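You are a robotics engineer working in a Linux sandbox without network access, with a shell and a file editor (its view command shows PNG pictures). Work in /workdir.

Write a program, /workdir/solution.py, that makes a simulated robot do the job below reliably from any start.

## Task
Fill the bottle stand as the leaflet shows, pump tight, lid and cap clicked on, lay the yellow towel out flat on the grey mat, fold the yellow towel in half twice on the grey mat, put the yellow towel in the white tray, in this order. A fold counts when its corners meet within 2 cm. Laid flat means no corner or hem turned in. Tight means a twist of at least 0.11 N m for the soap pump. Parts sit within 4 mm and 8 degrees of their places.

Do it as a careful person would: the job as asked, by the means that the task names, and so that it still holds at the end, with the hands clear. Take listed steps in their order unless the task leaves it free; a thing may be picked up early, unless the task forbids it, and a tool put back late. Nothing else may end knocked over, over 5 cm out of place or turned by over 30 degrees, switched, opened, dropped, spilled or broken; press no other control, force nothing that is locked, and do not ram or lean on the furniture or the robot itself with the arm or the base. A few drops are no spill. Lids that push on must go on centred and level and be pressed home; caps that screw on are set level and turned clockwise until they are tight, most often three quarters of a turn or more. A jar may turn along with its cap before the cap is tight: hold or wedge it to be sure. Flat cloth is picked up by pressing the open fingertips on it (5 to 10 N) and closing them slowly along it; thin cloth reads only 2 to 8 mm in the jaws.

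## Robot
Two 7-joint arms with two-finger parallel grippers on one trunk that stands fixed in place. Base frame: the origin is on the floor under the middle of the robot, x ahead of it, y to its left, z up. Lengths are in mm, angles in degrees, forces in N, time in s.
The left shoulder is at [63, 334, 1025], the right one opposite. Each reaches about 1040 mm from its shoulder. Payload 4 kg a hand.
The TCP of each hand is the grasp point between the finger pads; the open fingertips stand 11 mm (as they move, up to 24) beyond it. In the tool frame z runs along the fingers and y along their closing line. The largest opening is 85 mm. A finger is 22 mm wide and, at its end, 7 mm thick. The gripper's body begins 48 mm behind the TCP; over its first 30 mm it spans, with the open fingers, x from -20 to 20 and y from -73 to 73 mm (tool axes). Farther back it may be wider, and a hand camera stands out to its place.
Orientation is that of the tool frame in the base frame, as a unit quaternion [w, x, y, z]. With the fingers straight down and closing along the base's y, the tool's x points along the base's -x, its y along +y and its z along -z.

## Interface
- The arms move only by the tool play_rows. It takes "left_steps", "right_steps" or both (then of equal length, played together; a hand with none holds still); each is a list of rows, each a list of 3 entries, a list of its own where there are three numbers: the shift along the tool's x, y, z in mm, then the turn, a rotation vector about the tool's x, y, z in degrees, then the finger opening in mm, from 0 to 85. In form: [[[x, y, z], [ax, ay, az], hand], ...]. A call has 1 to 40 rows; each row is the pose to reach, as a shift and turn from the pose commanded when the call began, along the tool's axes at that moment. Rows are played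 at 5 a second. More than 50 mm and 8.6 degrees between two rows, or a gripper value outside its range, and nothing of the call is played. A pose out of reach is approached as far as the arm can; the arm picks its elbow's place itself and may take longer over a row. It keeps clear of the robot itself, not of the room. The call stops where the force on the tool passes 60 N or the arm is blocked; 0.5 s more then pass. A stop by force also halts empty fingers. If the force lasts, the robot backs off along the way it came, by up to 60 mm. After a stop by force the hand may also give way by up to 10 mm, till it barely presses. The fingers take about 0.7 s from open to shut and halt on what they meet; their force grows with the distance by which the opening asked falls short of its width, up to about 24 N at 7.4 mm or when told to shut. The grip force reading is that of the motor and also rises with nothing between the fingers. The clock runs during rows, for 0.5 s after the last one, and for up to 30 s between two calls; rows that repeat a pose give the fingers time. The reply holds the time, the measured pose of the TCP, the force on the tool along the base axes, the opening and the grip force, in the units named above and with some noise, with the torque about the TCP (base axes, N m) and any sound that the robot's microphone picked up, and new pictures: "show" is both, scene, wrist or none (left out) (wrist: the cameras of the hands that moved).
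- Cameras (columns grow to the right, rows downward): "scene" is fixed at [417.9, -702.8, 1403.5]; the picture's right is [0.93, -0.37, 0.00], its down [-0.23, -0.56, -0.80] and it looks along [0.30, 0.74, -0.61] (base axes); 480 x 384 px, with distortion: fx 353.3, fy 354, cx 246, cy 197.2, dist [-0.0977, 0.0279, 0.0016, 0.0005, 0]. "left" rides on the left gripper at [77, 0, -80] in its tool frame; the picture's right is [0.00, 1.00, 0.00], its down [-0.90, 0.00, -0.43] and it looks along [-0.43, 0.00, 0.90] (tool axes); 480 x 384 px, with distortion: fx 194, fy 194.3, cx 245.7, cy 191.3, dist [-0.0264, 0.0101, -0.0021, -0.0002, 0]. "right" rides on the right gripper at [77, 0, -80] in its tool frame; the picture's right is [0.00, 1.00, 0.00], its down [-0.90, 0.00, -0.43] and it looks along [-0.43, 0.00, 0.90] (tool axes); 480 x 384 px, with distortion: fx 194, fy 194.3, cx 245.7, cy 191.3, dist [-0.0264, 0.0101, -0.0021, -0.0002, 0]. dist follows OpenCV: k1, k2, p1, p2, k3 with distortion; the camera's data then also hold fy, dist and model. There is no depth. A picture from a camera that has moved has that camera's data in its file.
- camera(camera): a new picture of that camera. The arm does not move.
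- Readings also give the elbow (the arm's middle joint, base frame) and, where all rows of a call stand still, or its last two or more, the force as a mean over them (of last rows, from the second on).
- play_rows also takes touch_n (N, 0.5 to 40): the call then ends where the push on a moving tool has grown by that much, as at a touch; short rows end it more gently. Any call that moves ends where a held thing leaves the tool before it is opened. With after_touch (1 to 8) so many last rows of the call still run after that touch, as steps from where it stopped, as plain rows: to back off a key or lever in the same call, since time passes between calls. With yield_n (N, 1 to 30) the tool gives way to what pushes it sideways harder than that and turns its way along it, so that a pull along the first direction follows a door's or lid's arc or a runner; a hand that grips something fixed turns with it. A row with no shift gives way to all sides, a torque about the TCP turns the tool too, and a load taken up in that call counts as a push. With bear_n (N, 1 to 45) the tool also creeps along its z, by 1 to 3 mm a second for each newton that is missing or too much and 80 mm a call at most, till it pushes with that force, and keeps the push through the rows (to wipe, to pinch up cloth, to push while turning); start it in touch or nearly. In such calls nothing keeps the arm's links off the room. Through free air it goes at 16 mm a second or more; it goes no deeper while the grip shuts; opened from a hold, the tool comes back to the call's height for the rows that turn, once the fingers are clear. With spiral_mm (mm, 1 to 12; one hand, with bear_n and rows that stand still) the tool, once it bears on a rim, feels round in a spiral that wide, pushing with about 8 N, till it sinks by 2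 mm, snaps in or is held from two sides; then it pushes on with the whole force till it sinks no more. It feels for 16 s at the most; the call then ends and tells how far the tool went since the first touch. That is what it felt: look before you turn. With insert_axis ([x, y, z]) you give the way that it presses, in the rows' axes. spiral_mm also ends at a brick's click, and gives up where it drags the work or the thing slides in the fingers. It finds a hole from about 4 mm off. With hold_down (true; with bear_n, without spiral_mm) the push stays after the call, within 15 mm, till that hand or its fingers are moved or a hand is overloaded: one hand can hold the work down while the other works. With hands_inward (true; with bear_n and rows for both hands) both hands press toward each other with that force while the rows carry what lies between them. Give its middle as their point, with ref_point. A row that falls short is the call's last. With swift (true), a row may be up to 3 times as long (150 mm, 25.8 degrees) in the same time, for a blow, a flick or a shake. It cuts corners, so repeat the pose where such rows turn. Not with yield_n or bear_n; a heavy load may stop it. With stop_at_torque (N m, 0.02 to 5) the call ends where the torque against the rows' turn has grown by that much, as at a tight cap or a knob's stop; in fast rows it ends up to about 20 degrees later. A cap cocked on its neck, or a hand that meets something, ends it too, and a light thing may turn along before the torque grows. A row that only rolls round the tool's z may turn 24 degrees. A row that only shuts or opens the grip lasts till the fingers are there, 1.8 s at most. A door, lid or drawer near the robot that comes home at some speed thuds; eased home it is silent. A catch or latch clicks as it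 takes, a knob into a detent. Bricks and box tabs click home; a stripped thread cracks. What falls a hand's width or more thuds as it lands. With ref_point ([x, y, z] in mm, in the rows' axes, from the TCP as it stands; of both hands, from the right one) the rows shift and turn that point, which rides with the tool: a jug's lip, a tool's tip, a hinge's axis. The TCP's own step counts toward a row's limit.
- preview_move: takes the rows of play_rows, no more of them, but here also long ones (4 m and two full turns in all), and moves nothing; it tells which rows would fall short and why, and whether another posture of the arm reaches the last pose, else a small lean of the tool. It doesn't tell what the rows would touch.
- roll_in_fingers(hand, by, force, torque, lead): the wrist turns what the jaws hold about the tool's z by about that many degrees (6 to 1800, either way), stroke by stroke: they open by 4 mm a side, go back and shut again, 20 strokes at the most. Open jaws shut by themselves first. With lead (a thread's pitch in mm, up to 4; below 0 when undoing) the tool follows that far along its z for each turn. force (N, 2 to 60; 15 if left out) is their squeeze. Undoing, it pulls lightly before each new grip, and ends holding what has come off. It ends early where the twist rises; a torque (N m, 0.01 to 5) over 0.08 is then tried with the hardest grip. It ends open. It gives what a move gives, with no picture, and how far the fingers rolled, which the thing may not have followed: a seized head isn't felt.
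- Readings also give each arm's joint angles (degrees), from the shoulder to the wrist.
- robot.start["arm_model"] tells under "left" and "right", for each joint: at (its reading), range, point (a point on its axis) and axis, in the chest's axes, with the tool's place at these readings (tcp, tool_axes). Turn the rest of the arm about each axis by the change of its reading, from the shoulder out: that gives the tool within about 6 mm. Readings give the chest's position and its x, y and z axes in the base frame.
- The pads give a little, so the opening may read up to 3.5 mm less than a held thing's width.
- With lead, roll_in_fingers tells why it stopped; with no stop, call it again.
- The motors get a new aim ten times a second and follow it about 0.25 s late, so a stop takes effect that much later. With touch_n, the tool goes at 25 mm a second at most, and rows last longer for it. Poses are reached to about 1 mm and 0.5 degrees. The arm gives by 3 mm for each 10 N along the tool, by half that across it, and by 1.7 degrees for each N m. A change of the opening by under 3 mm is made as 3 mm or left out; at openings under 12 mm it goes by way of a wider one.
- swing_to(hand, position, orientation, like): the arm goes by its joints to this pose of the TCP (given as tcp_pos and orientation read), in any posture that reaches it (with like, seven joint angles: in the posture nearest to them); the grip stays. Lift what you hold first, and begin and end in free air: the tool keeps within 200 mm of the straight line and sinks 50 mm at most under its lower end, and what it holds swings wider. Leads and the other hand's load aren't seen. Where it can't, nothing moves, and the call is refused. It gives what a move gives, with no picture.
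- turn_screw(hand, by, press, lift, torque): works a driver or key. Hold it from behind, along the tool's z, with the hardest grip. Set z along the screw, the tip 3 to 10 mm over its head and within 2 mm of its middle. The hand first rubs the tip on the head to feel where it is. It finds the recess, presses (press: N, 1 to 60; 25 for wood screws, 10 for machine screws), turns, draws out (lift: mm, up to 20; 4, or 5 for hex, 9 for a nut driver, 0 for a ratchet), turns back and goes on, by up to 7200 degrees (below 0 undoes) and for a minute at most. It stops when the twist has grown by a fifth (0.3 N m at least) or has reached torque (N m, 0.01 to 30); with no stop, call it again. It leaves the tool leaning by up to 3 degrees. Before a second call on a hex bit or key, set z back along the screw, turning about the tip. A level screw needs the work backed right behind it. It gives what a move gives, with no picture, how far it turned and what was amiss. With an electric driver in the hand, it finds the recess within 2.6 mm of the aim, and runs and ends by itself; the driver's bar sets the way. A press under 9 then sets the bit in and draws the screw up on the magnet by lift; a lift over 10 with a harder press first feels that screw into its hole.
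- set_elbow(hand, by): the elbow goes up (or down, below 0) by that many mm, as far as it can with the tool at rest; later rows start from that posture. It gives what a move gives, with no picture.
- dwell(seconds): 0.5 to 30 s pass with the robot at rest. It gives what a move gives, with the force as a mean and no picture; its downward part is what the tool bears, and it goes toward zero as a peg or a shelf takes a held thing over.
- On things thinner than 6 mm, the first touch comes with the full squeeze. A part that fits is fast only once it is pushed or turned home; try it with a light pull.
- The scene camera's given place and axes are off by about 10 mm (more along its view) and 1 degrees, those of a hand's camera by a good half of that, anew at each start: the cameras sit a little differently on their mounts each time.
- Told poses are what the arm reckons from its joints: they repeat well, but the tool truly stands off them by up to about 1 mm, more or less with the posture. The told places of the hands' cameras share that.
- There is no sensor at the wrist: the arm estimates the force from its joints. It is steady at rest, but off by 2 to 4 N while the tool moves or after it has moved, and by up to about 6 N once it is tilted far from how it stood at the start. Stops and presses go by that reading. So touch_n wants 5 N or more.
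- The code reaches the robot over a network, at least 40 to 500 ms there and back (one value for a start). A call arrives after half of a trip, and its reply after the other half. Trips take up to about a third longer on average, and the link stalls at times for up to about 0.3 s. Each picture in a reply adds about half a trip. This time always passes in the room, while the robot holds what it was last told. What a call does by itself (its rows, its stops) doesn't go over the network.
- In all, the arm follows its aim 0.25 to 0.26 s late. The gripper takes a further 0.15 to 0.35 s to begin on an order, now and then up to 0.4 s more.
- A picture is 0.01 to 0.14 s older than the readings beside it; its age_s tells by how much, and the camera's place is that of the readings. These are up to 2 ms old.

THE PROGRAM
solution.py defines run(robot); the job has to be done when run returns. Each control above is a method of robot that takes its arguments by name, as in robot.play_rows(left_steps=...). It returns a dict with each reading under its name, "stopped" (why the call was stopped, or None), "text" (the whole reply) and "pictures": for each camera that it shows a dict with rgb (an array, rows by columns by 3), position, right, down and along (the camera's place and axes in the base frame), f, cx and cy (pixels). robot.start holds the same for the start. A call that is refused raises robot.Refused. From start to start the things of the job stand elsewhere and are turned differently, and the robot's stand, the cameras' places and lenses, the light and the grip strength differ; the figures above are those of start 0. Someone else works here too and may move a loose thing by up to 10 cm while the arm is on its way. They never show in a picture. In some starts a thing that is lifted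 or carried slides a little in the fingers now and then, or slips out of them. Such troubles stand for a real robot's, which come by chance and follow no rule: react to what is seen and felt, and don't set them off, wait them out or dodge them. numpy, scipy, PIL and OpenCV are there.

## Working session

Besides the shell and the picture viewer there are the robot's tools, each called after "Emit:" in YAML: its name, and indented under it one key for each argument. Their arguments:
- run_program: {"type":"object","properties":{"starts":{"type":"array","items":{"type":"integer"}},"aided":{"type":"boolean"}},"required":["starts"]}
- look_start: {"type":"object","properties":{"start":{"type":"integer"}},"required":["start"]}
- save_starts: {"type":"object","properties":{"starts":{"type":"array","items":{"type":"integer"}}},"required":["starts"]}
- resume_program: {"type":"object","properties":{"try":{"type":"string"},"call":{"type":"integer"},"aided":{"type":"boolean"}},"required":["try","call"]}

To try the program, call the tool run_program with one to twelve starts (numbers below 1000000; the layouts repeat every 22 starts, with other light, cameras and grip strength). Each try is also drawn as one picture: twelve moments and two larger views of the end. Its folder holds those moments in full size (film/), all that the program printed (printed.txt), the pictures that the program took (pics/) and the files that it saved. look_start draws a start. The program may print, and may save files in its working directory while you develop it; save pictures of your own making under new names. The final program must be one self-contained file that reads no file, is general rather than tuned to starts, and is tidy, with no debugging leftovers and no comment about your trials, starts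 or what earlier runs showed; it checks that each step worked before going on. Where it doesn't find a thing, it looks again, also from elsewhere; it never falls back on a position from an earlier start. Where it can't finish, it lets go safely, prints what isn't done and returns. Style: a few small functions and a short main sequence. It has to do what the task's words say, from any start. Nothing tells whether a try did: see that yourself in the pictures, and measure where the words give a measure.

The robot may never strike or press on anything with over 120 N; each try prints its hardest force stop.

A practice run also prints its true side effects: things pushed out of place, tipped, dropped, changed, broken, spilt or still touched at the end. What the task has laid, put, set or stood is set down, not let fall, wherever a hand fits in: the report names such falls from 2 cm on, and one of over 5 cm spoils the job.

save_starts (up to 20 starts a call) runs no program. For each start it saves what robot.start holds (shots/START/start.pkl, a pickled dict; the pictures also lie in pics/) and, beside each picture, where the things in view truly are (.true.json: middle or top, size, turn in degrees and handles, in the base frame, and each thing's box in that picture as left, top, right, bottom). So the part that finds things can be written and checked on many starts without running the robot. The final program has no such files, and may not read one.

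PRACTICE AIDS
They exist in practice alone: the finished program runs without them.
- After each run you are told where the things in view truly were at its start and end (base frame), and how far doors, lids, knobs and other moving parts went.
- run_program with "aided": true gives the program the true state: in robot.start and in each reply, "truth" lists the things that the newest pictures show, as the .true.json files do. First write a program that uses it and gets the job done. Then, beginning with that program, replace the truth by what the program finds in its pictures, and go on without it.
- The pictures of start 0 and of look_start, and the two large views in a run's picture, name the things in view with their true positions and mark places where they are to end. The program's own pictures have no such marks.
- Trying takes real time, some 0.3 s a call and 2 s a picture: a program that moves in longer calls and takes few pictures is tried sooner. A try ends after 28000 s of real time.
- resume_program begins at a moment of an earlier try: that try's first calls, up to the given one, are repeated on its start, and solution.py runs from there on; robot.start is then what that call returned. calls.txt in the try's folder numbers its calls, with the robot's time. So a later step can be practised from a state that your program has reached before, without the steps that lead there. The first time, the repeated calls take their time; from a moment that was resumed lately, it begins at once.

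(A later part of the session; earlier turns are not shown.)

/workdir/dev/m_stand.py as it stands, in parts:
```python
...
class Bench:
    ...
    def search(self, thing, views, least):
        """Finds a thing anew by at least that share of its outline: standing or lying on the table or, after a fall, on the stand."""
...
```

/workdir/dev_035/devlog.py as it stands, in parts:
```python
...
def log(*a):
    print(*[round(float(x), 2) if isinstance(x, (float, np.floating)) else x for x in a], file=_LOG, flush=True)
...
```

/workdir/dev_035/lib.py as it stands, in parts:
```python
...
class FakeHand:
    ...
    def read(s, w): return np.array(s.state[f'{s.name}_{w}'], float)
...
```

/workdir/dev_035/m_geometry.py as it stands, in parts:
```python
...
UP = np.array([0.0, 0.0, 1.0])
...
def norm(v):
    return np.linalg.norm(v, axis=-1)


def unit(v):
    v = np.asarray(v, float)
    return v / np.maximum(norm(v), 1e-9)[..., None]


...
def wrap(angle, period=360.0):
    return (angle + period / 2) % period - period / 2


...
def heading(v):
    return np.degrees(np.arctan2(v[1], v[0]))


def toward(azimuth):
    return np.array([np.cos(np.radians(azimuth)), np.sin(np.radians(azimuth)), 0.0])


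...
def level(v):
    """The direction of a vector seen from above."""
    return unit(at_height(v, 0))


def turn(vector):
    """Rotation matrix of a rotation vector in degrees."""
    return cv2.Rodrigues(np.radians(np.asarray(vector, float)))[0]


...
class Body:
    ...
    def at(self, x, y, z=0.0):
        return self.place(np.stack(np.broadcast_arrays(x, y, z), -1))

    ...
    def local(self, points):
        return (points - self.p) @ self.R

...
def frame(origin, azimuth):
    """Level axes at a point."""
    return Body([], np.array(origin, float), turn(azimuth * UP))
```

```bash
cd /workdir; cat tools/fb.py; cat dev/x23.py; cat tools/plantest.py; python3 tools/fb.py 035 | cut -c1-230 | head -90
```

```text
import sys,json,glob,numpy as np
# fb.py RUN : the story of each start
f=lambda c:str(np.asarray(c).round().astype(int).tolist()).replace(' ','')
for p in sorted(glob.glob(f'/workdir/runs/{sys.argv[1]}_start*/log.txt'),key=lambda p:int(p.split('start')[1].split('/')[0])):
    st=p.split('start')[1].split('/')[0]; w=h=''; out=[]; t=''; print('==',st,end=' ')
    if len(sys.argv)>2 and st not in sys.argv[2].split(','): continue
    for l in open(p):
        if l.startswith('#') and ' t=' in l and 'None' not in l.split()[1]: t=l.split()[1]
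        if l.startswith('PINCH'): w='/'.join(x.split(': ')[1] for x in l.strip()[7:-1].split(', '))
        if l.startswith('HELD'): h='/'.join(x.split(',')[0] for x in l.split('(')[1:])
        if l.startswith('SEEN'): print(l.split()[3][1:] if l.split()[3][0]=='0' else l.split()[3],end=' ')
        if l.startswith('PLAN') and l.split()[1] in('lay','drag','unfold'): print(l.split()[1][0].upper(),end='')
        if l.startswith(('TROUBLE','FAILED')) and 'do not meet' not in l: print('!'+l[8:48].strip(),end=' ')
        if l.startswith(('DONE','TIME','Traceback','UNHANDY')): print(l.strip(),end=' ')
        if l[0]=='F' and l[2]==' ':
            d=json.loads(l[3:]); a=np.array(d['after'])
            if l[1]=='1': b=np.array(d['before']); print(f"\n  F1 {d['v']} #{d['n']} t{d['t']:.0f} w{w} h{h} aim{f(d['aim'])} res{f((a[2:]-a[:2])[:,:2])} got{f(d['got'])} fix{f((a-b)[:2,0])}",end=' ')
            else: print(f"\n  {l[:2]} #{d['n']} t{d['t']:.0f} w{w} S{d['spread']} seen {d['seen']} {f(a[1:,:2])}",'off'+f(d['off']) if l[1]=='T' else '',end=' ')
    print(t)

LIFTS = dict(X=dict(pu=42, pv=42, rise3=45), H=dict(pu=42, pv=42, rise3=90), C=dict(pu=16, pv=75, rise3=60), D=dict(pu=18, pv=48, rise3=60, arrive=1.0))
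TOWELS = (3, 10, 13, 18, 21, 5, 8, 16, 25, 32, 35, 54)
def trials(self):
    for k in range(4):
        D['v'] = 'XHCD'[(TOWELS.index(START) + 2 * k + k // 2) % 4]; K.update({'arrive': 0.8, **LIFTS[D['v']]})
        try:
            self.fold_twice(); self.check_corners(40); self.put_away(); self.check_corners(99)
        except Trouble as trouble:
            log('TROUBLE', trouble)
        if self.rig.reply['time_s'] > D['until'] - 60: raise TimeoutError
Laundry.do_towel = trials
def job(robot, rig):
    D['until'] = 500
    towel_only(robot, rig)
import sys,time,types; sys.path.insert(0,'/workdir/tools')
from ortho import *
ns['log']=lambda *a: print('   ',*a) if a[0][:4] in('PLAN','TROU','UNHA') else None
for k in 'seen before half quarter tray pass'.split(): ns['report_'+k]=lambda *a: None
globals().update(ns)
def setup(n,dx=0,dy=0):
    s,T=shot(n); rig=Rig(types.SimpleNamespace(start=s))
    mat=frame(T['grey mat']['top'],T['grey mat']['yaw']+90); face_away(mat,90)
    things=make_things(); stand,soap,jar,gargle,cap,lid,pump,holder=things
    stand.p=at_height(mat.at(45,323),740); stand.R=mat.R
    for t,o in ((soap,(0,65,6)),(jar,(0,-2.5,6)),(gargle,(0,-69,6)),(cap,(0,-69,74)),(pump,(0,65,95))): t.p=stand.place(np.array(o,float)); t.R=mat.R
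    Laundry.find_tray=lambda s: None; W=Laundry(rig,mat,[stand,soap,jar,gargle,cap,pump]); W.walls.p=W.tray.p=at_height(T['white tray']['top'],740); W.walls.R=W.tray.R=turn(T['white tray']['yaw']*UP)
    def play(tracks,**k):
        for h,t in tracks.items(): h.p,h.R,h.opening=t[-1]
    def fly(h,p,R,o,z): h.p,h.R=p,R
    rig.play,rig.fly=play,fly
    for h in rig.hands: h.read=lambda what: np.float64(6.2) if what=='width' else np.zeros(3); h.mount=np.ones(6)
    W.close_corner=lambda h,c: c
    quad=np.array([W.spot.at(a*146+dx,b*156+dy,3) for a,b in ((-1,-1),(1,-1),(1,1),(-1,1))])
    def see(height=3,above=0):
        W.cloth=types.SimpleNamespace(area=AREA*{3:1,8:.5,14:.25}[height],bounds=lambda q:q,sides=lambda:(quad,np.zeros(4))); return W.cloth
    W.see=see
    W.layers=lambda q,k,z:(q[k]+(12*level(q[1]-q[0]) if z==10 else 0),[q[k]])
    return W,T
if __name__=='__main__':
  for n in (0,18,21,5):
    W,T=setup(n); print('START',n,W.tray.p,T['white tray']['yaw']); t0=time.time()
    half=W.halve(); h0=W.half.copy()
    cl=types.SimpleNamespace(middle=h0.mean(0),edges=lambda:[],corners=[])
    W.open_out(cl,[free_edge(h0)],(),[],True)
    W.fold_twice(); q=W.quarter.copy(); print('   chir',np.sign(cross(q[0]-q[1],q[0]-q[3])[2]),W.mat.local(q)[:,:2].round().tolist())
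    for v in 'C':
        W.quarter=q.copy(); print('  ',v)
        try: W.put_away(); print('    %.1f s'%(time.time()-t0), W.tray.local(W.quarter)[:,:2].round().tolist())
        except Trouble as e: print(e)
    W.lift_flap(-3.5); h0=W.half.copy(); cl.middle=h0.mean(0); W.open_out(cl,[free_edge(h0)],(),[],True)
== 3 .41 D.98 .49 
  F1 X #81 t167 w4.5/4.5 h4.5/3.8 aim[-4,10] res[[-2,8],[4,-2]] got[[0,10],[9,-1]] fix[-5,8] .27 
  FQ #96 t199 w7.7 S21 seen 20 [[0,8],[19,9],[3,11]]  .26 
  FS #106 t219 w7.7 S21 seen None [[0,8],[19,9],[3,11]]  .19 
  FT #121 t251 w13.6 S28 seen 19 [[-6,2],[21,-7],[8,-2]] off[-22,12] .20 U.19 U.26 U.50 L.48 D.34 D.43 D.44 L.83 TIME t=526.0
== 5 .41 D.80 L1.03 .51 
  F1 H #96 t220 w4.9/4.9 h4.9/4.9 aim[-4,10] res[[4,12],[-4,8]] got[[1,13],[4,8]] fix[-6,9] .27 
  FQ #111 t255 w10.4 S15 seen 14 [[8,-1],[2,3],[-7,2]]  .26 
  FS #125 t285 w10.4 S15 seen None [[8,-1],[2,3],[-7,1]]  .21 
  FT #139 t317 w18.4 S17 seen 16 [[7,-7],[5,-6],[-9,-7]] off[14,10] .22 U.51 L.46 L.40 L!a move stopped: stopped in row 14 (right .25 L.44 D.71 TIME t=610.2
== 8 .37 D.71 L.76 L!a move stopped: out of reach .76 L.80 L.92 L1.01 .50 
  F1 C #166 t425 w3.6/4.3 h3.6/4.3 aim[-4,10] res[[-2,9],[0,-1]] got[[-2,11],[6,0]] fix[-2,10] .27 
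  FQ #181 t459 w8.4 S16 seen 20 [[1,4],[8,5],[-8,10]]  .26 
  FS #191 t480 w8.4 S17 seen None [[-1,3],[5,5],[-11,11]]  .21 
  FT #206 t514 w17.6 S19 seen 21 [[4,-7],[9,-4],[-9,1]] off[-3,3] TIME t=514.4
== 10 .38 D.99 L1.02 .51 
  F1 H #97 t211 w4.4/4.0 h4.4/4.0 aim[-4,10] res[[-1,12],[0,6]] got[[-1,13],[4,5]] fix[-4,8] .27 
  FQ #112 t244 w7.7 S17 seen 14 [[7,2],[16,8],[6,6]]  .26 
  FS #122 t267 w7.7 S18 seen None [[7,2],[17,6],[4,8]]  .20 
  FT #137 t300 w16.1 S14 seen 16 [[-6,-3],[5,3],[-9,7]] off[-10,7] .21 U.16 U.28 U.28 D.24 D!the fingers missed the towel .27 D.41 L.43 L.34 D.29 TIME t=671.4
== 13 .37 D1.00 .50 
  F1 C #80 t172 w4.9/4.9 h4.9/4.3 aim[-4,10] res[[4,8],[20,-6]] got[[5,8],[20,-5]] fix[-2,6] .51 L.78 L1.02 .50 
  F1 C #158 t353 w4.3/4.9 h4.3/4.1 aim[-6,5] res[[-10,13],[-6,5]] got[[-9,14],[-7,4]] fix[-1,6] .52 L.49 L.81 L.96 TIME t=508.1
== 16 .37 D.75 L1.03 .51 
  F1 D #97 t211 w4.5/3.8 h4.5/3.8 aim[-4,10] res[[5,12],[3,5]] got[[-2,-27],[7,3]] fix[0,7] .52 L.44 L.78 L1.01 .49 
  F1 D #186 t421 w3.8/3.8 h3.8/3.8 aim[-3,10] res[[-8,10],[-5,3]] got[[-9,12],[1,6]] fix[1,6] .25 
  FQ #201 t455 w6.6 S17 seen 21 [[4,-2],[7,3],[-9,8]]  .26 
  FS #211 t478 w6.6 S20 seen None [[2,-1],[5,2],[-14,9]]  .19 
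  FT #226 t510 w15.7 S21 seen 23 [[2,-9],[3,-6],[-17,1]] off[-10,10] TIME t=509.6
== 18 .43 D.98 .50 
  F1 D #64 t140 w6.0/4.0 h5.5/4.0 aim[-4,10] res[[-2,16],[0,15]] got[[-2,18],[3,15]] fix[-1,6] .25 
  FQ #79 t173 w7.6 S16 seen 12 [[16,1],[9,4],[6,6]]  .26 
  FS #88 t194 w7.6 S16 seen None [[15,2],[9,5],[7,7]]  .19 
  FT #104 t235 w18.0 S19 seen 21 [[15,-10],[5,-3],[-2,0]] off[-3,6] .19 U.50 L!the fingers missed the towel .47 L.44 L.83 L.97 L.71 TIME t=541.8
== 21 .38 D.99 !the fingers missed a layer of the towel .97 L1.03 .51 
  F1 X #103 t233 w4.3/3.9 h2.7/3.9 aim[-4,10] res[[0,21],[-4,4]] got[[-2,21],[-5,3]] fix[-5,5] .52 L.48 L.47 L.95 L.98 .50 
  F1 X #216 t517 w3.5/3.9 h3.1/3.9 aim[-3,14] res[[-10,16],[-31,16]] got[[-10,14],[-29,16]] fix[-2,19] .52 L.85 TIME t=569.2
== 25 .41 D.99 .50 
  F1 X #80 t164 w4.5/4.8 h4.5/3.9 aim[-4,10] res[[-3,11],[-5,2]] got[[-1,12],[-6,4]] fix[-1,7] .51 L.81 L1.02 L1.03 .51 
  F1 X #176 t379 w3.9/4.5 h3.9/4.5 aim[-4,14] res[[-2,11],[8,4]] got[[0,14],[12,5]] fix[-2,6] .26 
  FQ #191 t412 w6.7 S25 seen 29 [[5,12],[12,4],[-11,-5]]  .26 
  FS #205 t439 w6.7 S26 seen None [[5,12],[10,5],[-14,-3]]  .19 
  FT #224 t477 w13.7 S29 seen 78 [[3,6],[3,1],[-26,2]] off[-9,4] TIME t=477.4
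== 32 .37 D1.00 .49 
  F1 H #80 t162 w4.4/4.4 h4.4/4.4 aim[-4,10] res[[0,9],[10,-3]] got[[1,10],[14,-5]] fix[-2,3] .26 
  FQ #95 t193 w8.0 S17 seen 18 [[-2,14],[9,15],[-6,13]]  .25 
  FS #105 t216 w8.0 S17 seen None [[-2,15],[8,16],[-7,15]]  .20 
  FT #120 t250 w16.0 S16 seen 20 [[-7,11],[4,5],[-11,12]] off[-14,14] .20 U.18 U.26 U.50 L.92 L1.03 .51 
  F1 D #247 t515 w4.0/4.0 h4.0/4.0 aim[-4,7] res[[4,10],[3,4]] got[[5,12],[6,6]] fix[-3,8] !the fingers missed a layer of the towel TIME t=531.4
== 35 .38 D.99 .50 
  F1 C #79 t160 w4.8/4.4 h4.4/4.4 aim[-4,10] res[[2,10],[1,2]] got[[4,10],[5,3]] fix[1,6] .25 
  FQ #94 t192 w10.8 S12 seen 15 [[4,3],[6,8],[-4,4]]  .25 
  FS #104 t213 w10.8 S13 seen None [[3,5],[6,9],[-6,5]]  .21 
  FT #119 t244 w15.6 S13 seen 13 [[6,-3],[13,0],[2,-1]] off[2,10] .22 U.51 L.36 D.32 D.45 L.50 L.49 L.48 L.48 L.47 L.48 TIME t=702.0
== 54 .37 D.99 .50 
  F1 D #80 t185 w5.0/6.3 h5.0/6.3 aim[-4,10] res[[2,10],[16,0]] got[[4,11],[17,1]] fix[2,5] .51 L.81 L1.02 .51 
  F1 D #153 t363 w5.9/4.3 h5.0/4.3 aim[-5,6] res[[0,14],[-6,8]] got[[1,15],[-7,7]] fix[0,7] .52 L.90 L.90 L1.01 TIME t=523.8
```

```bash
cd /workdir; cat > tools/fq.py <<'E'
import sys,json,glob,numpy as np
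f=lambda c:str(np.asarray(c).round().astype(int).tolist()).replace(' ','')
for run in sys.argv[1].split(','):
  for p in sorted(glob.glob(f'/workdir/runs/{run}_start*/log.txt'),key=lambda p:int(p.split('start')[1].split('/')[0])):
    st=p.split('start')[1].split('/')[0]; last=None; plan=''
    for l in open(p):
        if l.startswith('PLAN fold'): plan=l.split('[(')[1].strip()[:-2].replace(' ','').replace("'",'')
        if l.startswith('PINCH'): w='/'.join(x.split(': ')[1] for x in l.strip()[7:-1].split(', '))
        if l[0]=='F' and l[2]==' ':
            d=json.loads(l[3:]); a=np.array(d['after'])
            if l[1]=='1': b=np.array(d['before']); last=f((a[2:]-a[:2])[:,:2])+' got'+f(d['got'])
            elif l[1] in sys.argv[2]: print(run,st,l[1],d['v'],f"#{d['n']}",last if l[1]=='Q' else '',plan if l[1]=='Q' else '','w'+w,f"S{d['spread']}/{d['seen']}",f(a[1:,:2]),'got',f(d['got']) if d['got'] else '')
E
python3 tools/fq.py 033,034,035,036 Q
```

```text
034 3 Q R #189 [[9,16],[-4,10]] got[[8,17],[3,10]] left,2,9,30,29 w10.5 S11/15 [[11,0],[11,0],[2,-7]] got [[1,-6],[14,0],[14,0]]
034 8 Q S #150 [[1,14],[-2,13]] got[[0,16],[-2,14]] left,-3,8,30,20 w7.6 S17/17 [[12,-1],[17,-5],[5,-11]] got [[3,-15],[17,-5],[17,-5]]
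034 13 Q N #145 [[-4,9],[4,11]] got[[-2,12],[7,10]] left,2,9,30,28 w7.3 S19/17 [[10,6],[19,1],[7,5]] got [[6,7],[22,2]]
034 16 Q R #232 [[6,2],[31,-2]] got[[2,16],[1,14]] left,-3,8,30,20 w8.0 S33/25 [[-2,31],[4,33],[-14,24]] got [[-18,22],[4,34],[4,34]]
034 21 Q R #129 [[57,37],[11,33]] got[[8,14],[1,11]] right,-135,8,30,0 w7.0 S52/39 [[33,13],[17,10],[32,-39]] got [[14,14],[34,12],[-5,13]]
034 32 Q S #163 [[0,12],[-4,4]] got[[0,14],[-3,4]] left,5,8,30,22 w7.2 S17/13 [[4,-4],[16,4],[8,5]] got [[4,7],[18,6]]
034 54 Q N #94 [[8,13],[1,8]] got[[9,11],[3,7]] left,7,8,30,23 w9.9 S15/17 [[7,0],[14,6],[4,-2]] got [[2,-1],[16,8],[16,8]]
035 3 Q X #96 [[-2,8],[4,-2]] got[[0,10],[9,-1]] left,7,8,30,21 w7.7 S21/20 [[0,8],[19,9],[3,11]] got [[3,12],[22,10]]
035 5 Q H #111 [[4,12],[-4,8]] got[[1,13],[4,8]] right,-3,9,30,25 w10.4 S15/14 [[8,-1],[2,3],[-7,2]] got [[-11,3],[3,4]]
035 8 Q C #181 [[-2,9],[0,-1]] got[[-2,11],[6,0]] left,7,9,30,32 w8.4 S16/20 [[1,4],[8,5],[-8,10]] got [[-9,12],[10,6]]
035 10 Q H #112 [[-1,12],[0,6]] got[[-1,13],[4,5]] left,-1,8,30,21 w7.7 S17/14 [[7,2],[16,8],[6,6]] got [[3,6],[18,7]]
035 16 Q D #201 [[-8,10],[-5,3]] got[[-9,12],[1,6]] left,1,11,30,31 w6.6 S17/21 [[4,-2],[7,3],[-9,8]] got [[-10,11],[9,3]]
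035 18 Q D #79 [[-2,16],[0,15]] got[[-2,18],[3,15]] right,-135,8,30,0 w7.6 S16/12 [[16,1],[9,4],[6,6]] got [[4,7],[15,3]]
035 25 Q X #191 [[-2,11],[8,4]] got[[0,14],[12,5]] left,5,9,30,28 w6.7 S25/29 [[5,12],[12,4],[-11,-5]] got [[-13,-5],[14,6],[14,6]]
035 32 Q H #95 [[0,9],[10,-3]] got[[1,10],[14,-5]] left,10,8,30,22 w8.0 S17/18 [[-2,14],[9,15],[-6,13]] got [[-9,17],[10,17]]
035 35 Q C #94 [[2,10],[1,2]] got[[4,10],[5,3]] left,8,8,30,25 w10.8 S12/15 [[4,3],[6,8],[-4,4]] got [[-6,8],[9,7]]
036 100 Q - #413 [[2,14],[9,6]] got[[4,16],[7,4]] left,2,9,30,26 w7.1 S22/18 [[7,10],[16,15],[5,11]] got [[3,12],[17,15],[6,0],[11,7]]
036 102 Q - #462 [[10,14],[9,6]] got[[10,13],[-3,-19]] left,4,8,30,24 w7.7 S25/21 [[8,11],[8,23],[-3,16]] got [[-4,16],[10,22],[10,22],[12,13],[-7,10]]
036 103 Q - #419 [[-5,13],[-2,10]] got[[-8,14],[2,10]] right,6,18,30,47 w6.8 S17/19 [[11,-1],[13,3],[0,12]] got [[-1,12],[13,6],[0,-5],[10,-3]]
036 107 Q - #387 [[3,11],[-2,2]] got[[3,13],[6,2]] left,7,8,30,23 w8.8 S16/20 [[4,3],[7,6],[-9,4]] got [[-12,6],[8,6],[-4,-2],[-2,3]]
036 108 Q - #405 [[2,15],[-1,12]] got[[2,17],[4,11]] right,2,14,30,43 w6.8 S22/27 [[13,1],[16,15],[6,18]] got [[4,20],[17,18],[-1,-3],[11,0]]
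036 110 Q - #445 [[4,10],[5,1]] got[[5,11],[9,1]] left,9,8,30,21 w11.2 S13/20 [[2,8],[5,9],[-7,6]] got [[-11,9],[7,10],[5,-3],[7,6]]
036 115 Q - #451 [[6,9],[-1,9]] got[[5,11],[5,7]] right,1,9,30,24 w7.6 S16/19 [[9,2],[15,6],[0,3]] got [[-2,4],[17,5],[2,-4],[9,1]]
```

```bash
cd /workdir; grep -n "^K = \|goal = lower\|goal =" dev_035/m_towel.py; cat > tools/ft.py <<'E'
import sys,json,glob,numpy as np
f=lambda c:str(np.asarray(c).round().astype(int).tolist()).replace(' ','')
for run in sys.argv[1].split(','):
  for p in sorted(glob.glob(f'/workdir/runs/{run}_start*/log.txt'),key=lambda p:int(p.split('start')[1].split('/')[0])):
    st=p.split('start')[1].split('/')[0]; plan=''
    for l in open(p):
        if l.startswith('PLAN tray'): plan=' '.join(l.split()[3:7])
        if l.startswith('PINCH'): w='/'.join(x.split(': ')[1] for x in l.strip()[7:-1].split(', '))
        if l.startswith('FT '):
            try:
                d=json.loads(l[3:]); a=np.array(d['after']); b=np.array(d['before'])
                print(run,st,d['v'],f"#{d['n']}",plan,'w'+w,f"S{d['spread']}/{d.get('seen')}",f(b[1:,:2]),'shift',f((a-b)[1:,:2]),'z',f(a[:,2]),'off',d.get('off'))
            except Exception as e: pass
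E
python3 tools/ft.py 031,032,033,034,035,036; grep -n "LIFTS\|pu=\|pv=" dev/x2[012].py | cut -c1-260
```

```text
12:K = dict(ahead=(-4, 10), want=(0, 5), aside=(16, 6), x2=3, y2=4.5, rise3=45, pu=42, pv=42, arrive=0.8)
034 3 R #214 right -92 0 -4 w14.0 S29/13 [[11,0],[13,-1],[6,-10]] shift [[-4,28],[-3,25],[-10,31]] z [2,4,10,28] off [-4.0, 5.0]
034 8 S #175 right -81 0 -9 w18.1 S47/12 [[12,-1],[17,-7],[6,-11]] shift [[-25,46],[-25,48],[-25,49]] z [3,3,18,24] off [-2.0, -6.0]
034 13 N #170 right -82 0 -8 w19.2 S18/12 [[10,4],[19,-2],[7,1]] shift [[-5,-4],[-7,-5],[-12,-6]] z [5,11,13,25] off [-5.0, 7.0]
034 32 S #188 right -86 0 -6 w15.2 S16/19 [[5,-4],[18,3],[12,2]] shift [[-9,1],[-13,3],[-23,8]] z [3,9,10,22] off [-1.0, -7.0]
034 54 N #119 right -84 0 -7 w17.2 S13/14 [[8,1],[16,7],[7,-2]] shift [[-5,-1],[-13,-1],[-16,6]] z [3,9,13,22] off [0.0, 2.0]
035 3 X #121 right -101 0 -21 w13.6 S28/19 [[0,8],[19,9],[3,11]] shift [[-6,-6],[2,-16],[5,-13]] z [3,8,4,20] off [-22.0, 12.0]
035 5 H #139 right -94 0 26 w18.4 S17/16 [[8,-1],[2,3],[-7,1]] shift [[-1,-6],[3,-9],[-2,-8]] z [4,9,16,21] off [14.0, 10.0]
035 8 C #206 right -91 0 2 w17.6 S19/21 [[-1,3],[5,5],[-11,11]] shift [[5,-10],[4,-9],[2,-10]] z [4,10,18,24] off [-3.0, 3.0]
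035 10 H #137 right -98 0 -21 w16.1 S14/16 [[7,2],[17,6],[4,8]] shift [[-13,-5],[-12,-3],[-13,-1]] z [3,9,14,21] off [-10.0, 7.0]
035 16 D #226 right -97 0 -16 w15.7 S21/23 [[2,-1],[5,2],[-14,9]] shift [[0,-8],[-2,-8],[-3,-8]] z [4,9,14,18] off [-10.0, 10.0]
035 18 D #104 right -132 0 -26 w18.0 S19/21 [[15,2],[9,5],[7,7]] shift [[0,-12],[-4,-8],[-9,-7]] z [3,7,14,22] off [-3.0, 6.0]
035 25 X #224 right -105 0 -14 w13.7 S29/78 [[5,12],[10,5],[-14,-3]] shift [[-2,-6],[-7,-4],[-12,5]] z [3,15,22,25] off [-9.0, 4.0]
035 32 H #120 right -99 0 -20 w16.0 S16/20 [[-2,15],[8,16],[-7,15]] shift [[-5,-4],[-4,-11],[-4,-3]] z [3,8,12,21] off [-14.0, 14.0]
035 35 C #119 right -90 0 2 w15.6 S13/13 [[3,5],[6,9],[-6,5]] shift [[3,-8],[7,-9],[8,-6]] z [3,9,15,21] off [2.0, 10.0]
036 100 - #438 right -92 0 -2 w15.6 S20/16 [[8,9],[16,16],[4,14]] shift [[-2,-4],[-2,-2],[-4,-2]] z [3,8,12,21] off [-4.0, 2.0]
036 102 - #487 right -91 0 -3 w16.8 S25/13 [[7,12],[7,23],[-3,16]] shift [[-1,-2],[1,0],[0,4]] z [3,7,4,17] off [-2.0, 4.0]
036 103 - #449 right -93 0 10 w15.2 S44/16 [[11,0],[14,3],[1,11]] shift [[31,-8],[30,-9],[30,-11]] z [3,3,8,18] off [-11.0, 3.0]
036 107 - #412 right -91 0 0 w18.0 S40/13 [[3,3],[6,6],[-11,4]] shift [[31,-11],[34,-12],[40,-14]] z [3,4,9,28] off [-6.0, 0.0]
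036 110 - #474 right -90 0 -4 w18.4 S35/12 [[1,8],[4,10],[-10,7]] shift [[27,-13],[31,-15],[33,-14]] z [3,6,10,27] off [-7.0, 7.0]
dev/x20.py:3:LIFTS = dict(S=dict(diag3=0, pu=75, pv=16, w3=85, height3=10), T=dict(diag3=0, pu=75, pv=22, w3=70, height3=10),
dev/x20.py:4:             X=dict(diag3=1, pu=42, pv=42, w3=85, height3=10), Y=dict(diag3=1, pu=19, pv=19, w3=85, height3=0))
dev/x20.py:12:    return name, LIFTS[name]
dev/x21.py:3:LIFTS = dict(L=dict(rise3=45), M=dict(rise3=70), H=dict(rise3=95))
dev/x21.py:11:    return name, LIFTS[name]
```

```bash
cd /workdir; for r in 031 032 033; do ls -d runs/${r}_* | wc -l; cat runs/${r}_start*/log.txt | grep -a "^F[0-9A-Z] " | cut -c1-2 | sort | uniq -c | tr '\n' ' '; echo; done; grep -h "^F2\|PLAN fold" runs/033_start3/log.txt runs/032_start3/log.txt | cut -c1-330 | head; grep -h "PLAN fold" runs/03[1-6]_start*/log.txt | grep -v "), (" | sed 's/.*\[(//' | awk -F, '{print $1, $3, $4, $5}' | sort | uniq -c | awk '{printf "%s|", $0}' | tr -s ' '
```

```text
12
     11 F1      11 F2      44 F3 
12
     18 F1       7 F2      14 F3 
12

PLAN fold 0.34 -3.25 [('left', 87, 0, 0, 6), ('right', 86, 0, 0, 16)]
PLAN fold 0.31 1.21 [('left', 91, 0, 0, 12), ('right', 92, 0, 0, 22)]
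PLAN fold 0.28 -84.11 [('left', 6, 9, 30, 31)]
F2 {"n": 160, "t": 312.5, "v": "C", "spread": 33, "seen": [[4, 10], [8, -154], [-138, -157], [-155, 4]], "want": [[0, 0], [10, -160], [-151, -157], [-154, -3]], "quad": [[907.0, -69.0, 757.0], [743.0, -87.0, 757.0], [728.0, 58.0, 757.0], [887.0, 89.0, 757.0]], "order_": [0, 1, 2, 3], "top": 786.0, "pics": [158, 160], "before": [
 1 'left' 11 30 28)]| 2 'left' 11 30 31)]| 2 'left' 8 30 20)]| 5 'left' 8 30 21)]| 4 'left' 8 30 22)]| 3 'left' 8 30 23)]| 3 'left' 8 30 24)]| 2 'left' 8 30 25)]| 1 'left' 8 30 27)]| 1 'left' 9 30 25)]| 1 'left' 9 30 26)]| 3 'left' 9 30 27)]| 3 'left' 9 30 28)]| 1 'left' 9 30 29)]| 1 'left' 9 30 31)]| 1 'left' 9 30 32)]| 1 'right' 14 30 43)]| 1 'right' 18 30 47)]| 4 'right' 8 30 0)]| 2 'right' 9 30 24)]| 1 'right' 9 30 25)]|
```

```bash
cd /workdir; cat > /tmp/base.py <<'E'
import sys,json,glob,re,numpy as np
f=lambda c:str(np.asarray(c).round().astype(int).tolist()).replace(' ','')
for run in '034 035 036'.split():
  for p in sorted(glob.glob(f'/workdir/runs/{run}_start*/log.txt'),key=lambda p:int(p.split('start')[1].split('/')[0])):
    st=p.split('start')[1].split('/')[0]; S=[]
    for l in open(p):
        if l.startswith('SEEN'): S.append(np.array(json.loads(re.search(r'\[\[.*?\]\]',l).group(0)),float))
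        if l.startswith('PINCH'): w='/'.join(x.split(': ')[1] for x in l.strip()[7:-1].split(', '))
        if l.startswith('FQ'):
            d=json.loads(l[3:]); q=np.array(d['quad'])[:,:2]; x=q[0]+q[1]-q[2]-q[3]; x/=np.linalg.norm(x); y=np.array([-x[1],x[0]]); y*=np.sign(y@(q[0]-q[1]))
            m=S[-1]-S[-2]; k=np.argsort(np.linalg.norm(m,axis=1))[:2]
            print(run,st,'w',w,'base moved',f(m[k]@np.c_[x,y]),'after',f(np.array(d['after'])[1:,:2]),'got L1',d['got'][-2] if run=='036' else '')
E
python3 /tmp/base.py
```

```text
034 3 w 10.5 base moved [[0,0],[1,4]] after [[11,0],[11,0],[2,-7]] got L1 
034 8 w 7.6 base moved [[0,0],[1,0]] after [[12,-1],[17,-5],[5,-11]] got L1 
034 13 w 7.3 base moved [[2,1],[3,-1]] after [[10,6],[19,1],[7,5]] got L1 
034 16 w 8.0 base moved [[0,-3],[2,-3]] after [[-2,31],[4,33],[-14,24]] got L1 
034 21 w 7.0 base moved [[0,0],[0,1]] after [[33,13],[17,10],[32,-39]] got L1 
034 32 w 7.2 base moved [[-4,0],[-4,0]] after [[4,-4],[16,4],[8,5]] got L1 
034 54 w 9.9 base moved [[-1,-2],[-2,-2]] after [[7,0],[14,6],[4,-2]] got L1 
035 3 w 7.7 base moved [[-6,1],[-5,5]] after [[0,8],[19,9],[3,11]] got L1 
035 5 w 10.4 base moved [[0,0],[0,2]] after [[8,-1],[2,3],[-7,2]] got L1 
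035 8 w 8.4 base moved [[1,-1],[2,3]] after [[1,4],[8,5],[-8,10]] got L1 
035 10 w 7.7 base moved [[-3,2],[-4,0]] after [[7,2],[16,8],[6,6]] got L1 
035 16 w 6.6 base moved [[1,-1],[2,2]] after [[4,-2],[7,3],[-9,8]] got L1 
035 18 w 7.6 base moved [[-1,0],[-1,0]] after [[16,1],[9,4],[6,6]] got L1 
035 25 w 6.7 base moved [[-4,3],[-5,-1]] after [[5,12],[12,4],[-11,-5]] got L1 
035 32 w 8.0 base moved [[2,0],[2,3]] after [[-2,14],[9,15],[-6,13]] got L1 
035 35 w 10.8 base moved [[0,0],[1,2]] after [[4,3],[6,8],[-4,4]] got L1 
036 100 w 7.1 base moved [[-4,1],[-5,0]] after [[7,10],[16,15],[5,11]] got L1 [6, 0]
036 102 w 7.7 base moved [[-3,1],[-4,-1]] after [[8,11],[8,23],[-3,16]] got L1 [12, 13]
036 103 w 6.8 base moved [[1,1],[2,2]] after [[11,-1],[13,3],[0,12]] got L1 [0, -5]
036 107 w 8.8 base moved [[7,0],[6,-5]] after [[4,3],[7,6],[-9,4]] got L1 [-4, -2]
036 108 w 6.8 base moved [[1,0],[2,3]] after [[13,1],[16,15],[6,18]] got L1 [-1, -3]
036 110 w 11.2 base moved [[-3,2],[-4,0]] after [[2,8],[5,9],[-7,6]] got L1 [5, -3]
036 115 w 7.6 base moved [[-1,1],[-1,-1]] after [[9,2],[15,6],[0,3]] got L1 [2, -4]
```

```bash
cd /workdir; cat > /tmp/tr.py <<'E'
exec(open('dev/m_geometry.py').read())
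import json,glob,re
def trailed(start, way, end, last_way, L, k=0.55):
    span, tail, course = norm(end - start), start - L * way, []
    for share in np.linspace(0, 1, 15)[1:]:
        p = sum(weight * share ** n * (1 - share) ** (3 - n) * q for n, (weight, q) in enumerate(
            zip((1, 3, 3, 1), (start, start + 0.25 * span * way, end - k * span * last_way, end))))
        tail = p - L * level(p - tail)
        course.append((p, wrap(heading(p - tail) - heading(way))))
    return course
# calibrate on run 035 X/H
for st in (3,5,10,25,32):
    L=open(f'runs/035_start{st}/log.txt').read().split('\n')
    i=next(k for k,l in enumerate(L) if l.startswith('FT ')); j=max(k for k in range(i) if L[k].startswith(('FS ','FQ ')))
    q0=np.array(json.loads(L[j][3:])['quad']); q1=np.array(json.loads(L[i][3:])['quad'])
    tr=[l for l in L[:i] if l.startswith('TRAY')][-1]; tp=np.array([float(x) for x in re.search(r'\[(.*?)\]',tr).group(1).split()]); ty=float(tr.split(']')[1].split()[0])
    pl=[l for l in L[:i] if l.startswith('PLAN tray')][-1]
    ang=lambda q: heading(unit(q[2]-q[0]))/2+0
    side=lambda q: np.degrees(np.angle(np.mean([np.exp(4j*np.radians(heading(q[k]-q[k-1]))) for k in range(4)])))/4
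    point=q0[2]+42*(level(q0[3]-q0[2])+level(q0[1]-q0[2])); pull=level(point-q0.mean(0))
    print(st,'pull',round(heading(pull)),'start',point[:2].round(),'tray',tp[:2],round(wrap(ty,90)),pl[10:],'true twist',round(wrap(side(q1)-side(q0),90)),'diag twist',round(wrap(heading(q1[2]-q1[0])-heading(q0[2]-q0[0]))),'end turn',round(wrap(side(q1)-ty,90)),'extent',abs(frame(tp,ty).local(q1)[:,:2]).max(0).round(), 'diag',norm(q1[2]-q1[0]).round(),norm(q1[1]-q1[3]).round())
print()
for gx in (0,30,60):
  for ty in (-325,-372):
    goal=np.array([gx,-70,0.]); tray=np.array([-80,ty,0.]); diag=toward(-135)
    for bias in (0,20):
      pull=turn(bias*UP)@level(tray-goal); s=goal+49*pull; e=tray+52*diag
      row=[]
      for over in (0,15,30,45):
        c=trailed(s,pull,e,turn(-over*UP)@diag,130)
        P=np.array([p for p,_ in c]); row.append(f"{over}: err {wrap(heading(pull)+c[-1][1]+135):.0f} xmax {P[P[:,1]<ty+130,0].max()+80:.0f}")
      print(gx,ty,bias,' | '.join(row))
E
python3 /tmp/tr.py
```

```text
3 pull -101 start [687. -35.] tray [ 637.9 -269.2] -4 0.4 right -101 0 -21 [599.0, -300.0, 775.0] true twist -18 diag twist -15 end turn 27 extent [104. 103.] diag 195.0 176.0
5 pull -94 start [ 626. -239.] tray [ 626.4 -435.4] -1 0.4 right -94 0 26 [660.0, -473.0, 775.0] true twist 27 diag twist 27 end turn -23 extent [100. 105.] diag 209.0 183.0
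10 pull -98 start [688. -34.] tray [ 644.2 -244.5] 0 0.4 right -98 0 -21 [612.0, -280.0, 775.0] true twist -18 diag twist -15 end turn 24 extent [103.  96.] diag 187.0 195.0
25 pull -105 start [688. -32.] tray [ 637.2 -268.8] -4 0.4 right -105 0 -14 [603.0, -308.0, 775.0] true twist -15 diag twist -18 end turn 19 extent [94. 86.] diag 181.0 166.0
32 pull -99 start [690. -38.] tray [ 646.1 -243.6] 0 0.4 right -99 0 -20 [613.0, -275.0, 775.0] true twist -16 diag twist -14 end turn 25 extent [ 92. 108.] diag 200.0 175.0

0 -325 0 0: err 18 xmax 49 | 15: err 15 xmax 58 | 30: err 11 xmax 61 | 45: err 9 xmax 63
0 -325 20 0: err 17 xmax 70 | 15: err 13 xmax 81 | 30: err 10 xmax 84 | 45: err 7 xmax 86
0 -372 0 0: err 19 xmax 53 | 15: err 15 xmax 63 | 30: err 11 xmax 70 | 45: err 8 xmax 72
0 -372 20 0: err 17 xmax 72 | 15: err 13 xmax 83 | 30: err 9 xmax 92 | 45: err 5 xmax 94
30 -325 0 0: err 14 xmax 63 | 15: err 10 xmax 74 | 30: err 7 xmax 78 | 45: err 4 xmax 79
30 -325 20 0: err 13 xmax 83 | 15: err 9 xmax 96 | 30: err 5 xmax 100 | 45: err 2 xmax 104
30 -372 0 0: err 15 xmax 65 | 15: err 11 xmax 75 | 30: err 7 xmax 84 | 45: err 4 xmax 86
30 -372 20 0: err 14 xmax 84 | 15: err 9 xmax 95 | 30: err 5 xmax 107 | 45: err 1 xmax 108
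60 -325 0 0: err 10 xmax 77 | 15: err 6 xmax 85 | 30: err 3 xmax 94 | 45: err -1 xmax 96
60 -325 20 0: err 9 xmax 97 | 15: err 5 xmax 113 | 30: err 1 xmax 117 | 45: err -3 xmax 123
60 -372 0 0: err 12 xmax 68 | 15: err 8 xmax 88 | 30: err 4 xmax 99 | 45: err -0 xmax 101
60 -372 20 0: err 11 xmax 96 | 15: err 6 xmax 107 | 30: err 2 xmax 121 | 45: err -3 xmax 123
```

```bash
cd /workdir; cat tools/zoom.py | head -20; python3 tools/zoom.py /tmp/z.png 5 150 250 035 3:118 5:136 10:134 25:221 32:117 2>&1 | tail -3; ls runs/035_start5/v | tail -22 | tr '\n' ' '
```

```text
import sys,pickle,cv2,numpy as np
# zoom.py out cols half size RUN start:pic ...   crops round the towel's true centre
out,cols,half,size,run=sys.argv[1],int(sys.argv[2]),float(sys.argv[3]),int(sys.argv[4]),sys.argv[5]
import glob
tiles=[]
for a in sys.argv[6:]:
    s,n=a.split(':'); f=glob.glob(f'runs/{run}_start{s}/v/{int(n):03d}_*.pkl')[0]
    d=pickle.load(open(f,'rb')); p=d['pic']; t=[t for t in d['truth'] if 'towel' in t['name']]
    c=np.array(t[0]['centre'] if t else (715,90,750.)); A=np.array([p[k] for k in ('right','down','along')])
    l=A@(c-np.array(p['position'])); px=np.array([p['cx'],p['cy']])+p['f']*l[:2]/l[2]; h=half/l[2]*p['f']
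    M=np.array([[size/2/h,0,size/2-px[0]*size/2/h],[0,size/2/h,size*0.375-px[1]*size/2/h]])
    im=cv2.warpAffine(np.ascontiguousarray(p['rgb'][...,::-1]),M,(size,size*3//4),flags=cv2.INTER_CUBIC)
    cv2.putText(im,a,(4,14),0,0.5,(0,0,255),1); tiles.append(im)
while len(tiles)%cols: tiles.append(np.zeros_like(tiles[0]))
cv2.imwrite(out,np.vstack([np.hstack(tiles[i:i+cols]) for i in range(0,len(tiles),cols)]))
    s,n=a.split(':'); f=glob.glob(f'runs/{run}_start{s}/v/{int(n):03d}_*.pkl')[0]
                        ~~~~~~~~~~~~~~~~~~~~~~~~~~~~~~~~~~~~~~~~~~~~~~~~~~~~~~^^^
IndexError: list index out of range
111_left.pkl 114_right.pkl 116_right.pkl 123_right.pkl 125_right.pkl 135_right.pkl 137_right.pkl 139_right.pkl 141_right.pkl 143_right.pkl 153_right.pkl 155_right.pkl 180_right.pkl 182_right.pkl 202_right.pkl 204_right.pkl 233_right.pkl 235_right.pkl 250_right.pkl 252_right.pkl 262_right.pkl 264_right.pkl 
```

```bash
cd /workdir; python3 tools/zoom.py /tmp/z.png 3 170 330 035 3:121 5:139 10:137 25:224 32:120 35:119 2>&1 | tail -3
```

```text
(no output)
```

View /tmp/z.png

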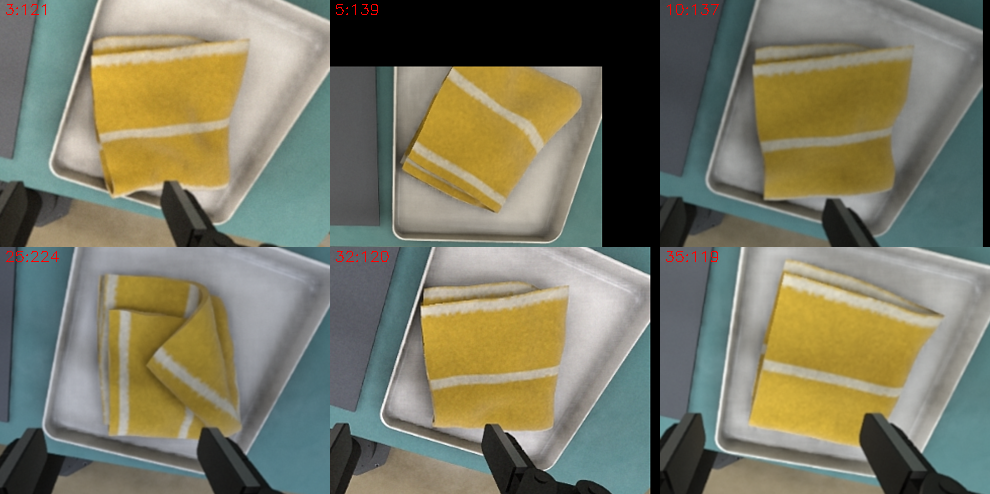

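```bash
cd /workdir; python3 tools/fq.py 034,035,036 T; sed -n 1,25p tools/ortho.py
```

```text
034 3 T R #214   w14.0 S29/13 [[7,28],[10,24],[-4,21]] got [[8,28],[10,16]]
034 8 T S #175   w18.1 S47/12 [[-13,45],[-8,41],[-19,38]] got [[-18,39],[-7,42],[-18,44]]
034 13 T N #170   w19.2 S18/12 [[5,0],[12,-7],[-5,-5]] got [[-6,-7],[4,0],[4,0]]
034 32 T S #188   w15.2 S16/19 [[-4,-3],[5,6],[-11,10]] got [[-12,9],[7,6]]
034 54 T N #119   w17.2 S13/14 [[3,0],[3,6],[-9,4]] got [[-11,5],[3,6]]
035 3 T X #121   w13.6 S28/19 [[-6,2],[21,-7],[8,-2]] got [[7,-3],[23,-7],[6,4]]
035 5 T H #139   w18.4 S17/16 [[7,-7],[5,-6],[-9,-7]] got [[-13,-7],[1,1],[1,1]]
035 8 T C #206   w17.6 S19/21 [[4,-7],[9,-4],[-9,1]] got [[-10,1],[10,-3]]
035 10 T H #137   w16.1 S14/16 [[-6,-3],[5,3],[-9,7]] got [[-11,8],[5,6]]
035 16 T D #226   w15.7 S21/23 [[2,-9],[3,-6],[-17,1]] got [[-17,1],[4,-6]]
035 18 T D #104   w18.0 S19/21 [[15,-10],[5,-3],[-2,0]] got [[-3,-1],[16,-10]]
035 25 T X #224   w13.7 S29/78 [[3,6],[3,1],[-26,2]] got [[-54,-48],[3,6],[3,6]]
035 32 T H #120   w16.0 S16/20 [[-7,11],[4,5],[-11,12]] got [[-11,12],[8,7]]
035 35 T C #119   w15.6 S13/13 [[6,-3],[13,0],[2,-1]] got [[1,-1],[14,-2]]
036 100 T - #438   w15.6 S20/16 [[6,5],[14,14],[0,12]] got [[-3,13],[13,15]]
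036 102 T - #487   w16.8 S25/13 [[6,10],[8,23],[-3,20]] got [[-5,23],[7,21]]
036 103 T - #449   w15.2 S44/16 [[42,-8],[44,-6],[31,0]] got [[28,-2],[43,-6]]
036 107 T - #412   w18.0 S40/13 [[34,-8],[40,-6],[29,-10]] got [[28,-10],[39,-4],[39,-4]]
036 110 T - #474   w18.4 S35/12 [[28,-5],[35,-5],[23,-7]] got [[24,-6],[36,-7]]
import sys, glob, cv2, numpy as np
sys.path.insert(0, '/workdir/dev')
from lib import *
ns = load('geometry', 'motion', 'view', 'things', 'stand', 'towel'); ns['log'] = lambda *a: None
def V(f):
    d = pk(f); return view_of(ns, f, d['mount'], d['gain'])
def pair(run, n):
    fs = sorted(glob.glob(f'/workdir/runs/{run}/v/*.pkl'), key=lambda f: int(f.split('/')[-1].split('_')[0])); i = next(k for k, f in enumerate(fs) if int(f.split('/')[-1].split('_')[0]) == n)
    return [V(f) for f in fs[i - 1:i + 1]]
def towel(v): return next((t for t in v.truth or [] if t['name'] == 'yellow towel'), None)
def scene(run, z=747):
    st = int(run.split('start')[1]) % 22; T = shot(st)[1]; tr = T['white tray']; m = T['grey mat']; m = m.get('centre') or m['top']
    return ns['frame']((m[0], m[1], z), -45 if st in (18, 21) else 0), ns['frame']((tr.get('centre') or tr['top']), tr['yaw'])
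def cloth_of(run, n, z=747):
    vs = pair(run, n); return ns['Cloth'](vs, *scene(run, z)), vs
def ortho(run, n, size=250, pitch=1.25, z=747, text=''):
    cl, vs = cloth_of(run, n, z); t = towel(vs[1]) or towel(vs[0])
    c = cl.middle if cl.area > 3000 else np.array(t['centre'])
    F = ns['frame']((c[0], c[1], z), ns['heading'](cl.plane.R[:, 0])); g = F.grid(size, pitch)[::-1, ::-1]
    v = max(vs, key=lambda v: v.shows(cl.ring).sum())
    im = np.clip(v.colours(g), 0, 255).astype(np.uint8)[..., ::-1].copy()
    P = lambda p: tuple(int(x) for x in ((size - F.local(np.array(p, float))[[1, 0]]) / pitch))
    if t:
        for k, p in enumerate(t['own_corners']): cv2.circle(im, P(p), 2, (0, 0, 255), -1); cv2.putText(im, str(k), P(p), 0, 0.5, (0, 0, 255), 1)
    for k in cl.corners[:5] if size > 150 else []:
```

```bash
cd /workdir; cat > /tmp/mc.py <<'E'
import numpy as np
rng=np.random.default_rng(0); N=200000
g=lambda *s: rng.normal(0,1,(N,2))*np.array(s)
def sp(P,M=None):
    D=np.linalg.norm(P[:,:,None]-P[:,None],axis=-1)
    if M is not None: D=D*(M[:,:,None]&M[:,None])
    return D.max((1,2))
def pairs(P): return np.max([np.linalg.norm(P[:,i]-P[:,j],axis=-1) for i,j in((0,1),(2,3),(0,3),(1,2))],0)
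def visible(P):
    M=np.ones(P.shape[:2],bool)
    for k in range(3): M[:,k]=((P[:,k]-P[:,k+1:].max(1))>2.5).any(-1)
    return M
def sim(A=(13.5,2),B=(5,0.5),x2=0,y2=0,sx=3.7,sb=1.5):
    a=np.array(A)+g(2.8,5.5); b=np.array(B)+g(4.5,6.5)
    ga,gb=a+g(1.3,1.7),b+g(1.5,2.3)
    L2=b+(1,2.5)+g(1,1.5); d=np.c_[25-a[:,0],a[:,1]-2]+g(3.4,4)
    gd=np.c_[25-ga[:,0],ga[:,1]-2]; c=(gb+(1,2.5))/2+(1+x2,2+y2)
    L4=c-gd/2+g(sx,4.2); P=np.stack([0*L2,L2,L4+d,L4],1)
    e=g(sb,2); Q=P+np.stack([e,e+gb-b,g(1.2,1.3),g(1.2,1.6)],1); M=visible(P); M[:,:2]=True
    u=g(3,3); T=P+np.stack([(5,5)+g(3,2),g(2,2),u+g(2,2.5),u+g(2.5,2.5)],1)
    S=T+np.stack([g(1.3,1.3) for _ in range(4)],1)
    return ga,gb,np.maximum(np.linalg.norm(a,axis=1),np.linalg.norm(b,axis=1)),sp(P),sp(Q,M),sp(T),sp(S,visible(T)),pairs(P),pairs(T)
for name,kw in (('look',{}),('nolook',dict(sx=4.8,sb=3.5)),('A15',dict(A=(15.5,2))),('A17',dict(A=(17,2),B=(6,0.5)))):
  ga,gb,f1,m,ms,t,ts,pm,pt=sim(**kw)
  for lim1,lm,lt in ((13,23,20),(12,20,20),(12,19.5,19),(12,19,18),(10,18.5,18),(10,17.5,17.5),(8,19,19)):
    ok1=(np.maximum(np.linalg.norm(ga,axis=1),np.linalg.norm(gb,axis=1))<19)&(abs(ga[:,1]-2)<lim1)&(abs(gb[:,1]-.5)<lim1)
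    am=ok1&(ms<lm); at=am&(ts<lt); good=(m<=20.5)&(t<=20.5)&(f1<=20.5); good2=(pm<=20.5)&(pt<=20.5)&(f1<=20.5)
    p1,p2,p3=ok1.mean(),am.sum()/ok1.sum(),at.sum()/am.sum()
    V=(200+p1*(45+(1-p2)*40+p2*(70+(1-p3)*60)))/(p1*p2*p3)
    print(name,lim1,lm,lt,f'p {p1:.2f} {p2:.2f} {p3:.2f} time {V:.0f} ok strict {good[at].mean():.3f} tray only {(t<=20.5)[at].mean():.3f} pairs {good2[at].mean():.3f}')
E
python3 /tmp/mc.py
```

```text
look 13 23 20 p 0.84 0.93 0.78 time 502 ok strict 0.902 tray only 0.939 pairs 0.948
look 12 20 20 p 0.81 0.81 0.81 time 555 ok strict 0.940 tray only 0.952 pairs 0.964
look 12 19.5 19 p 0.81 0.78 0.76 time 618 ok strict 0.958 tray only 0.967 pairs 0.975
look 12 19 18 p 0.81 0.74 0.70 time 704 ok strict 0.968 tray only 0.975 pairs 0.982
look 10 18.5 18 p 0.73 0.72 0.72 time 763 ok strict 0.973 tray only 0.978 pairs 0.985
look 10 17.5 17.5 p 0.73 0.63 0.70 time 875 ok strict 0.980 tray only 0.983 pairs 0.988
look 8 19 19 p 0.59 0.77 0.78 time 755 ok strict 0.966 tray only 0.972 pairs 0.980
nolook 13 23 20 p 0.84 0.88 0.76 time 537 ok strict 0.891 tray only 0.934 pairs 0.945
nolook 12 20 20 p 0.81 0.74 0.80 time 615 ok strict 0.928 tray only 0.948 pairs 0.962
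nolook 12 19.5 19 p 0.81 0.70 0.75 time 691 ok strict 0.946 tray only 0.963 pairs 0.973
nolook 12 19 18 p 0.81 0.66 0.69 time 792 ok strict 0.959 tray only 0.972 pairs 0.980
nolook 10 18.5 18 p 0.73 0.64 0.71 time 866 ok strict 0.965 tray only 0.975 pairs 0.983
nolook 10 17.5 17.5 p 0.73 0.55 0.70 time 1010 ok strict 0.974 tray only 0.981 pairs 0.986
nolook 8 19 19 p 0.59 0.69 0.77 time 850 ok strict 0.955 tray only 0.967 pairs 0.978
A15 13 23 20 p 0.72 0.95 0.82 time 514 ok strict 0.916 tray only 0.949 pairs 0.957
A15 12 20 20 p 0.70 0.86 0.85 time 560 ok strict 0.946 tray only 0.960 pairs 0.968
A15 12 19.5 19 p 0.70 0.83 0.80 time 614 ok strict 0.960 tray only 0.971 pairs 0.976
A15 12 19 18 p 0.70 0.80 0.75 time 683 ok strict 0.969 tray only 0.977 pairs 0.981
A15 10 18.5 18 p 0.63 0.78 0.76 time 739 ok strict 0.973 tray only 0.980 pairs 0.983
A15 10 17.5 17.5 p 0.63 0.71 0.74 time 829 ok strict 0.978 tray only 0.984 pairs 0.986
A15 8 19 19 p 0.52 0.83 0.82 time 746 ok strict 0.968 tray only 0.976 pairs 0.981
A17 13 23 20 p 0.58 0.96 0.84 time 580 ok strict 0.915 tray only 0.953 pairs 0.958
A17 12 20 20 p 0.56 0.87 0.86 time 631 ok strict 0.943 tray only 0.963 pairs 0.967
A17 12 19.5 19 p 0.56 0.84 0.82 time 685 ok strict 0.956 tray only 0.972 pairs 0.973
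A17 12 19 18 p 0.56 0.82 0.77 time 758 ok strict 0.964 tray only 0.979 pairs 0.977
A17 10 18.5 18 p 0.51 0.80 0.78 time 820 ok strict 0.968 tray only 0.981 pairs 0.979
A17 10 17.5 17.5 p 0.51 0.73 0.76 time 917 ok strict 0.973 tray only 0.984 pairs 0.981
A17 8 19 19 p 0.43 0.84 0.84 time 838 ok strict 0.963 tray only 0.977 pairs 0.977
```

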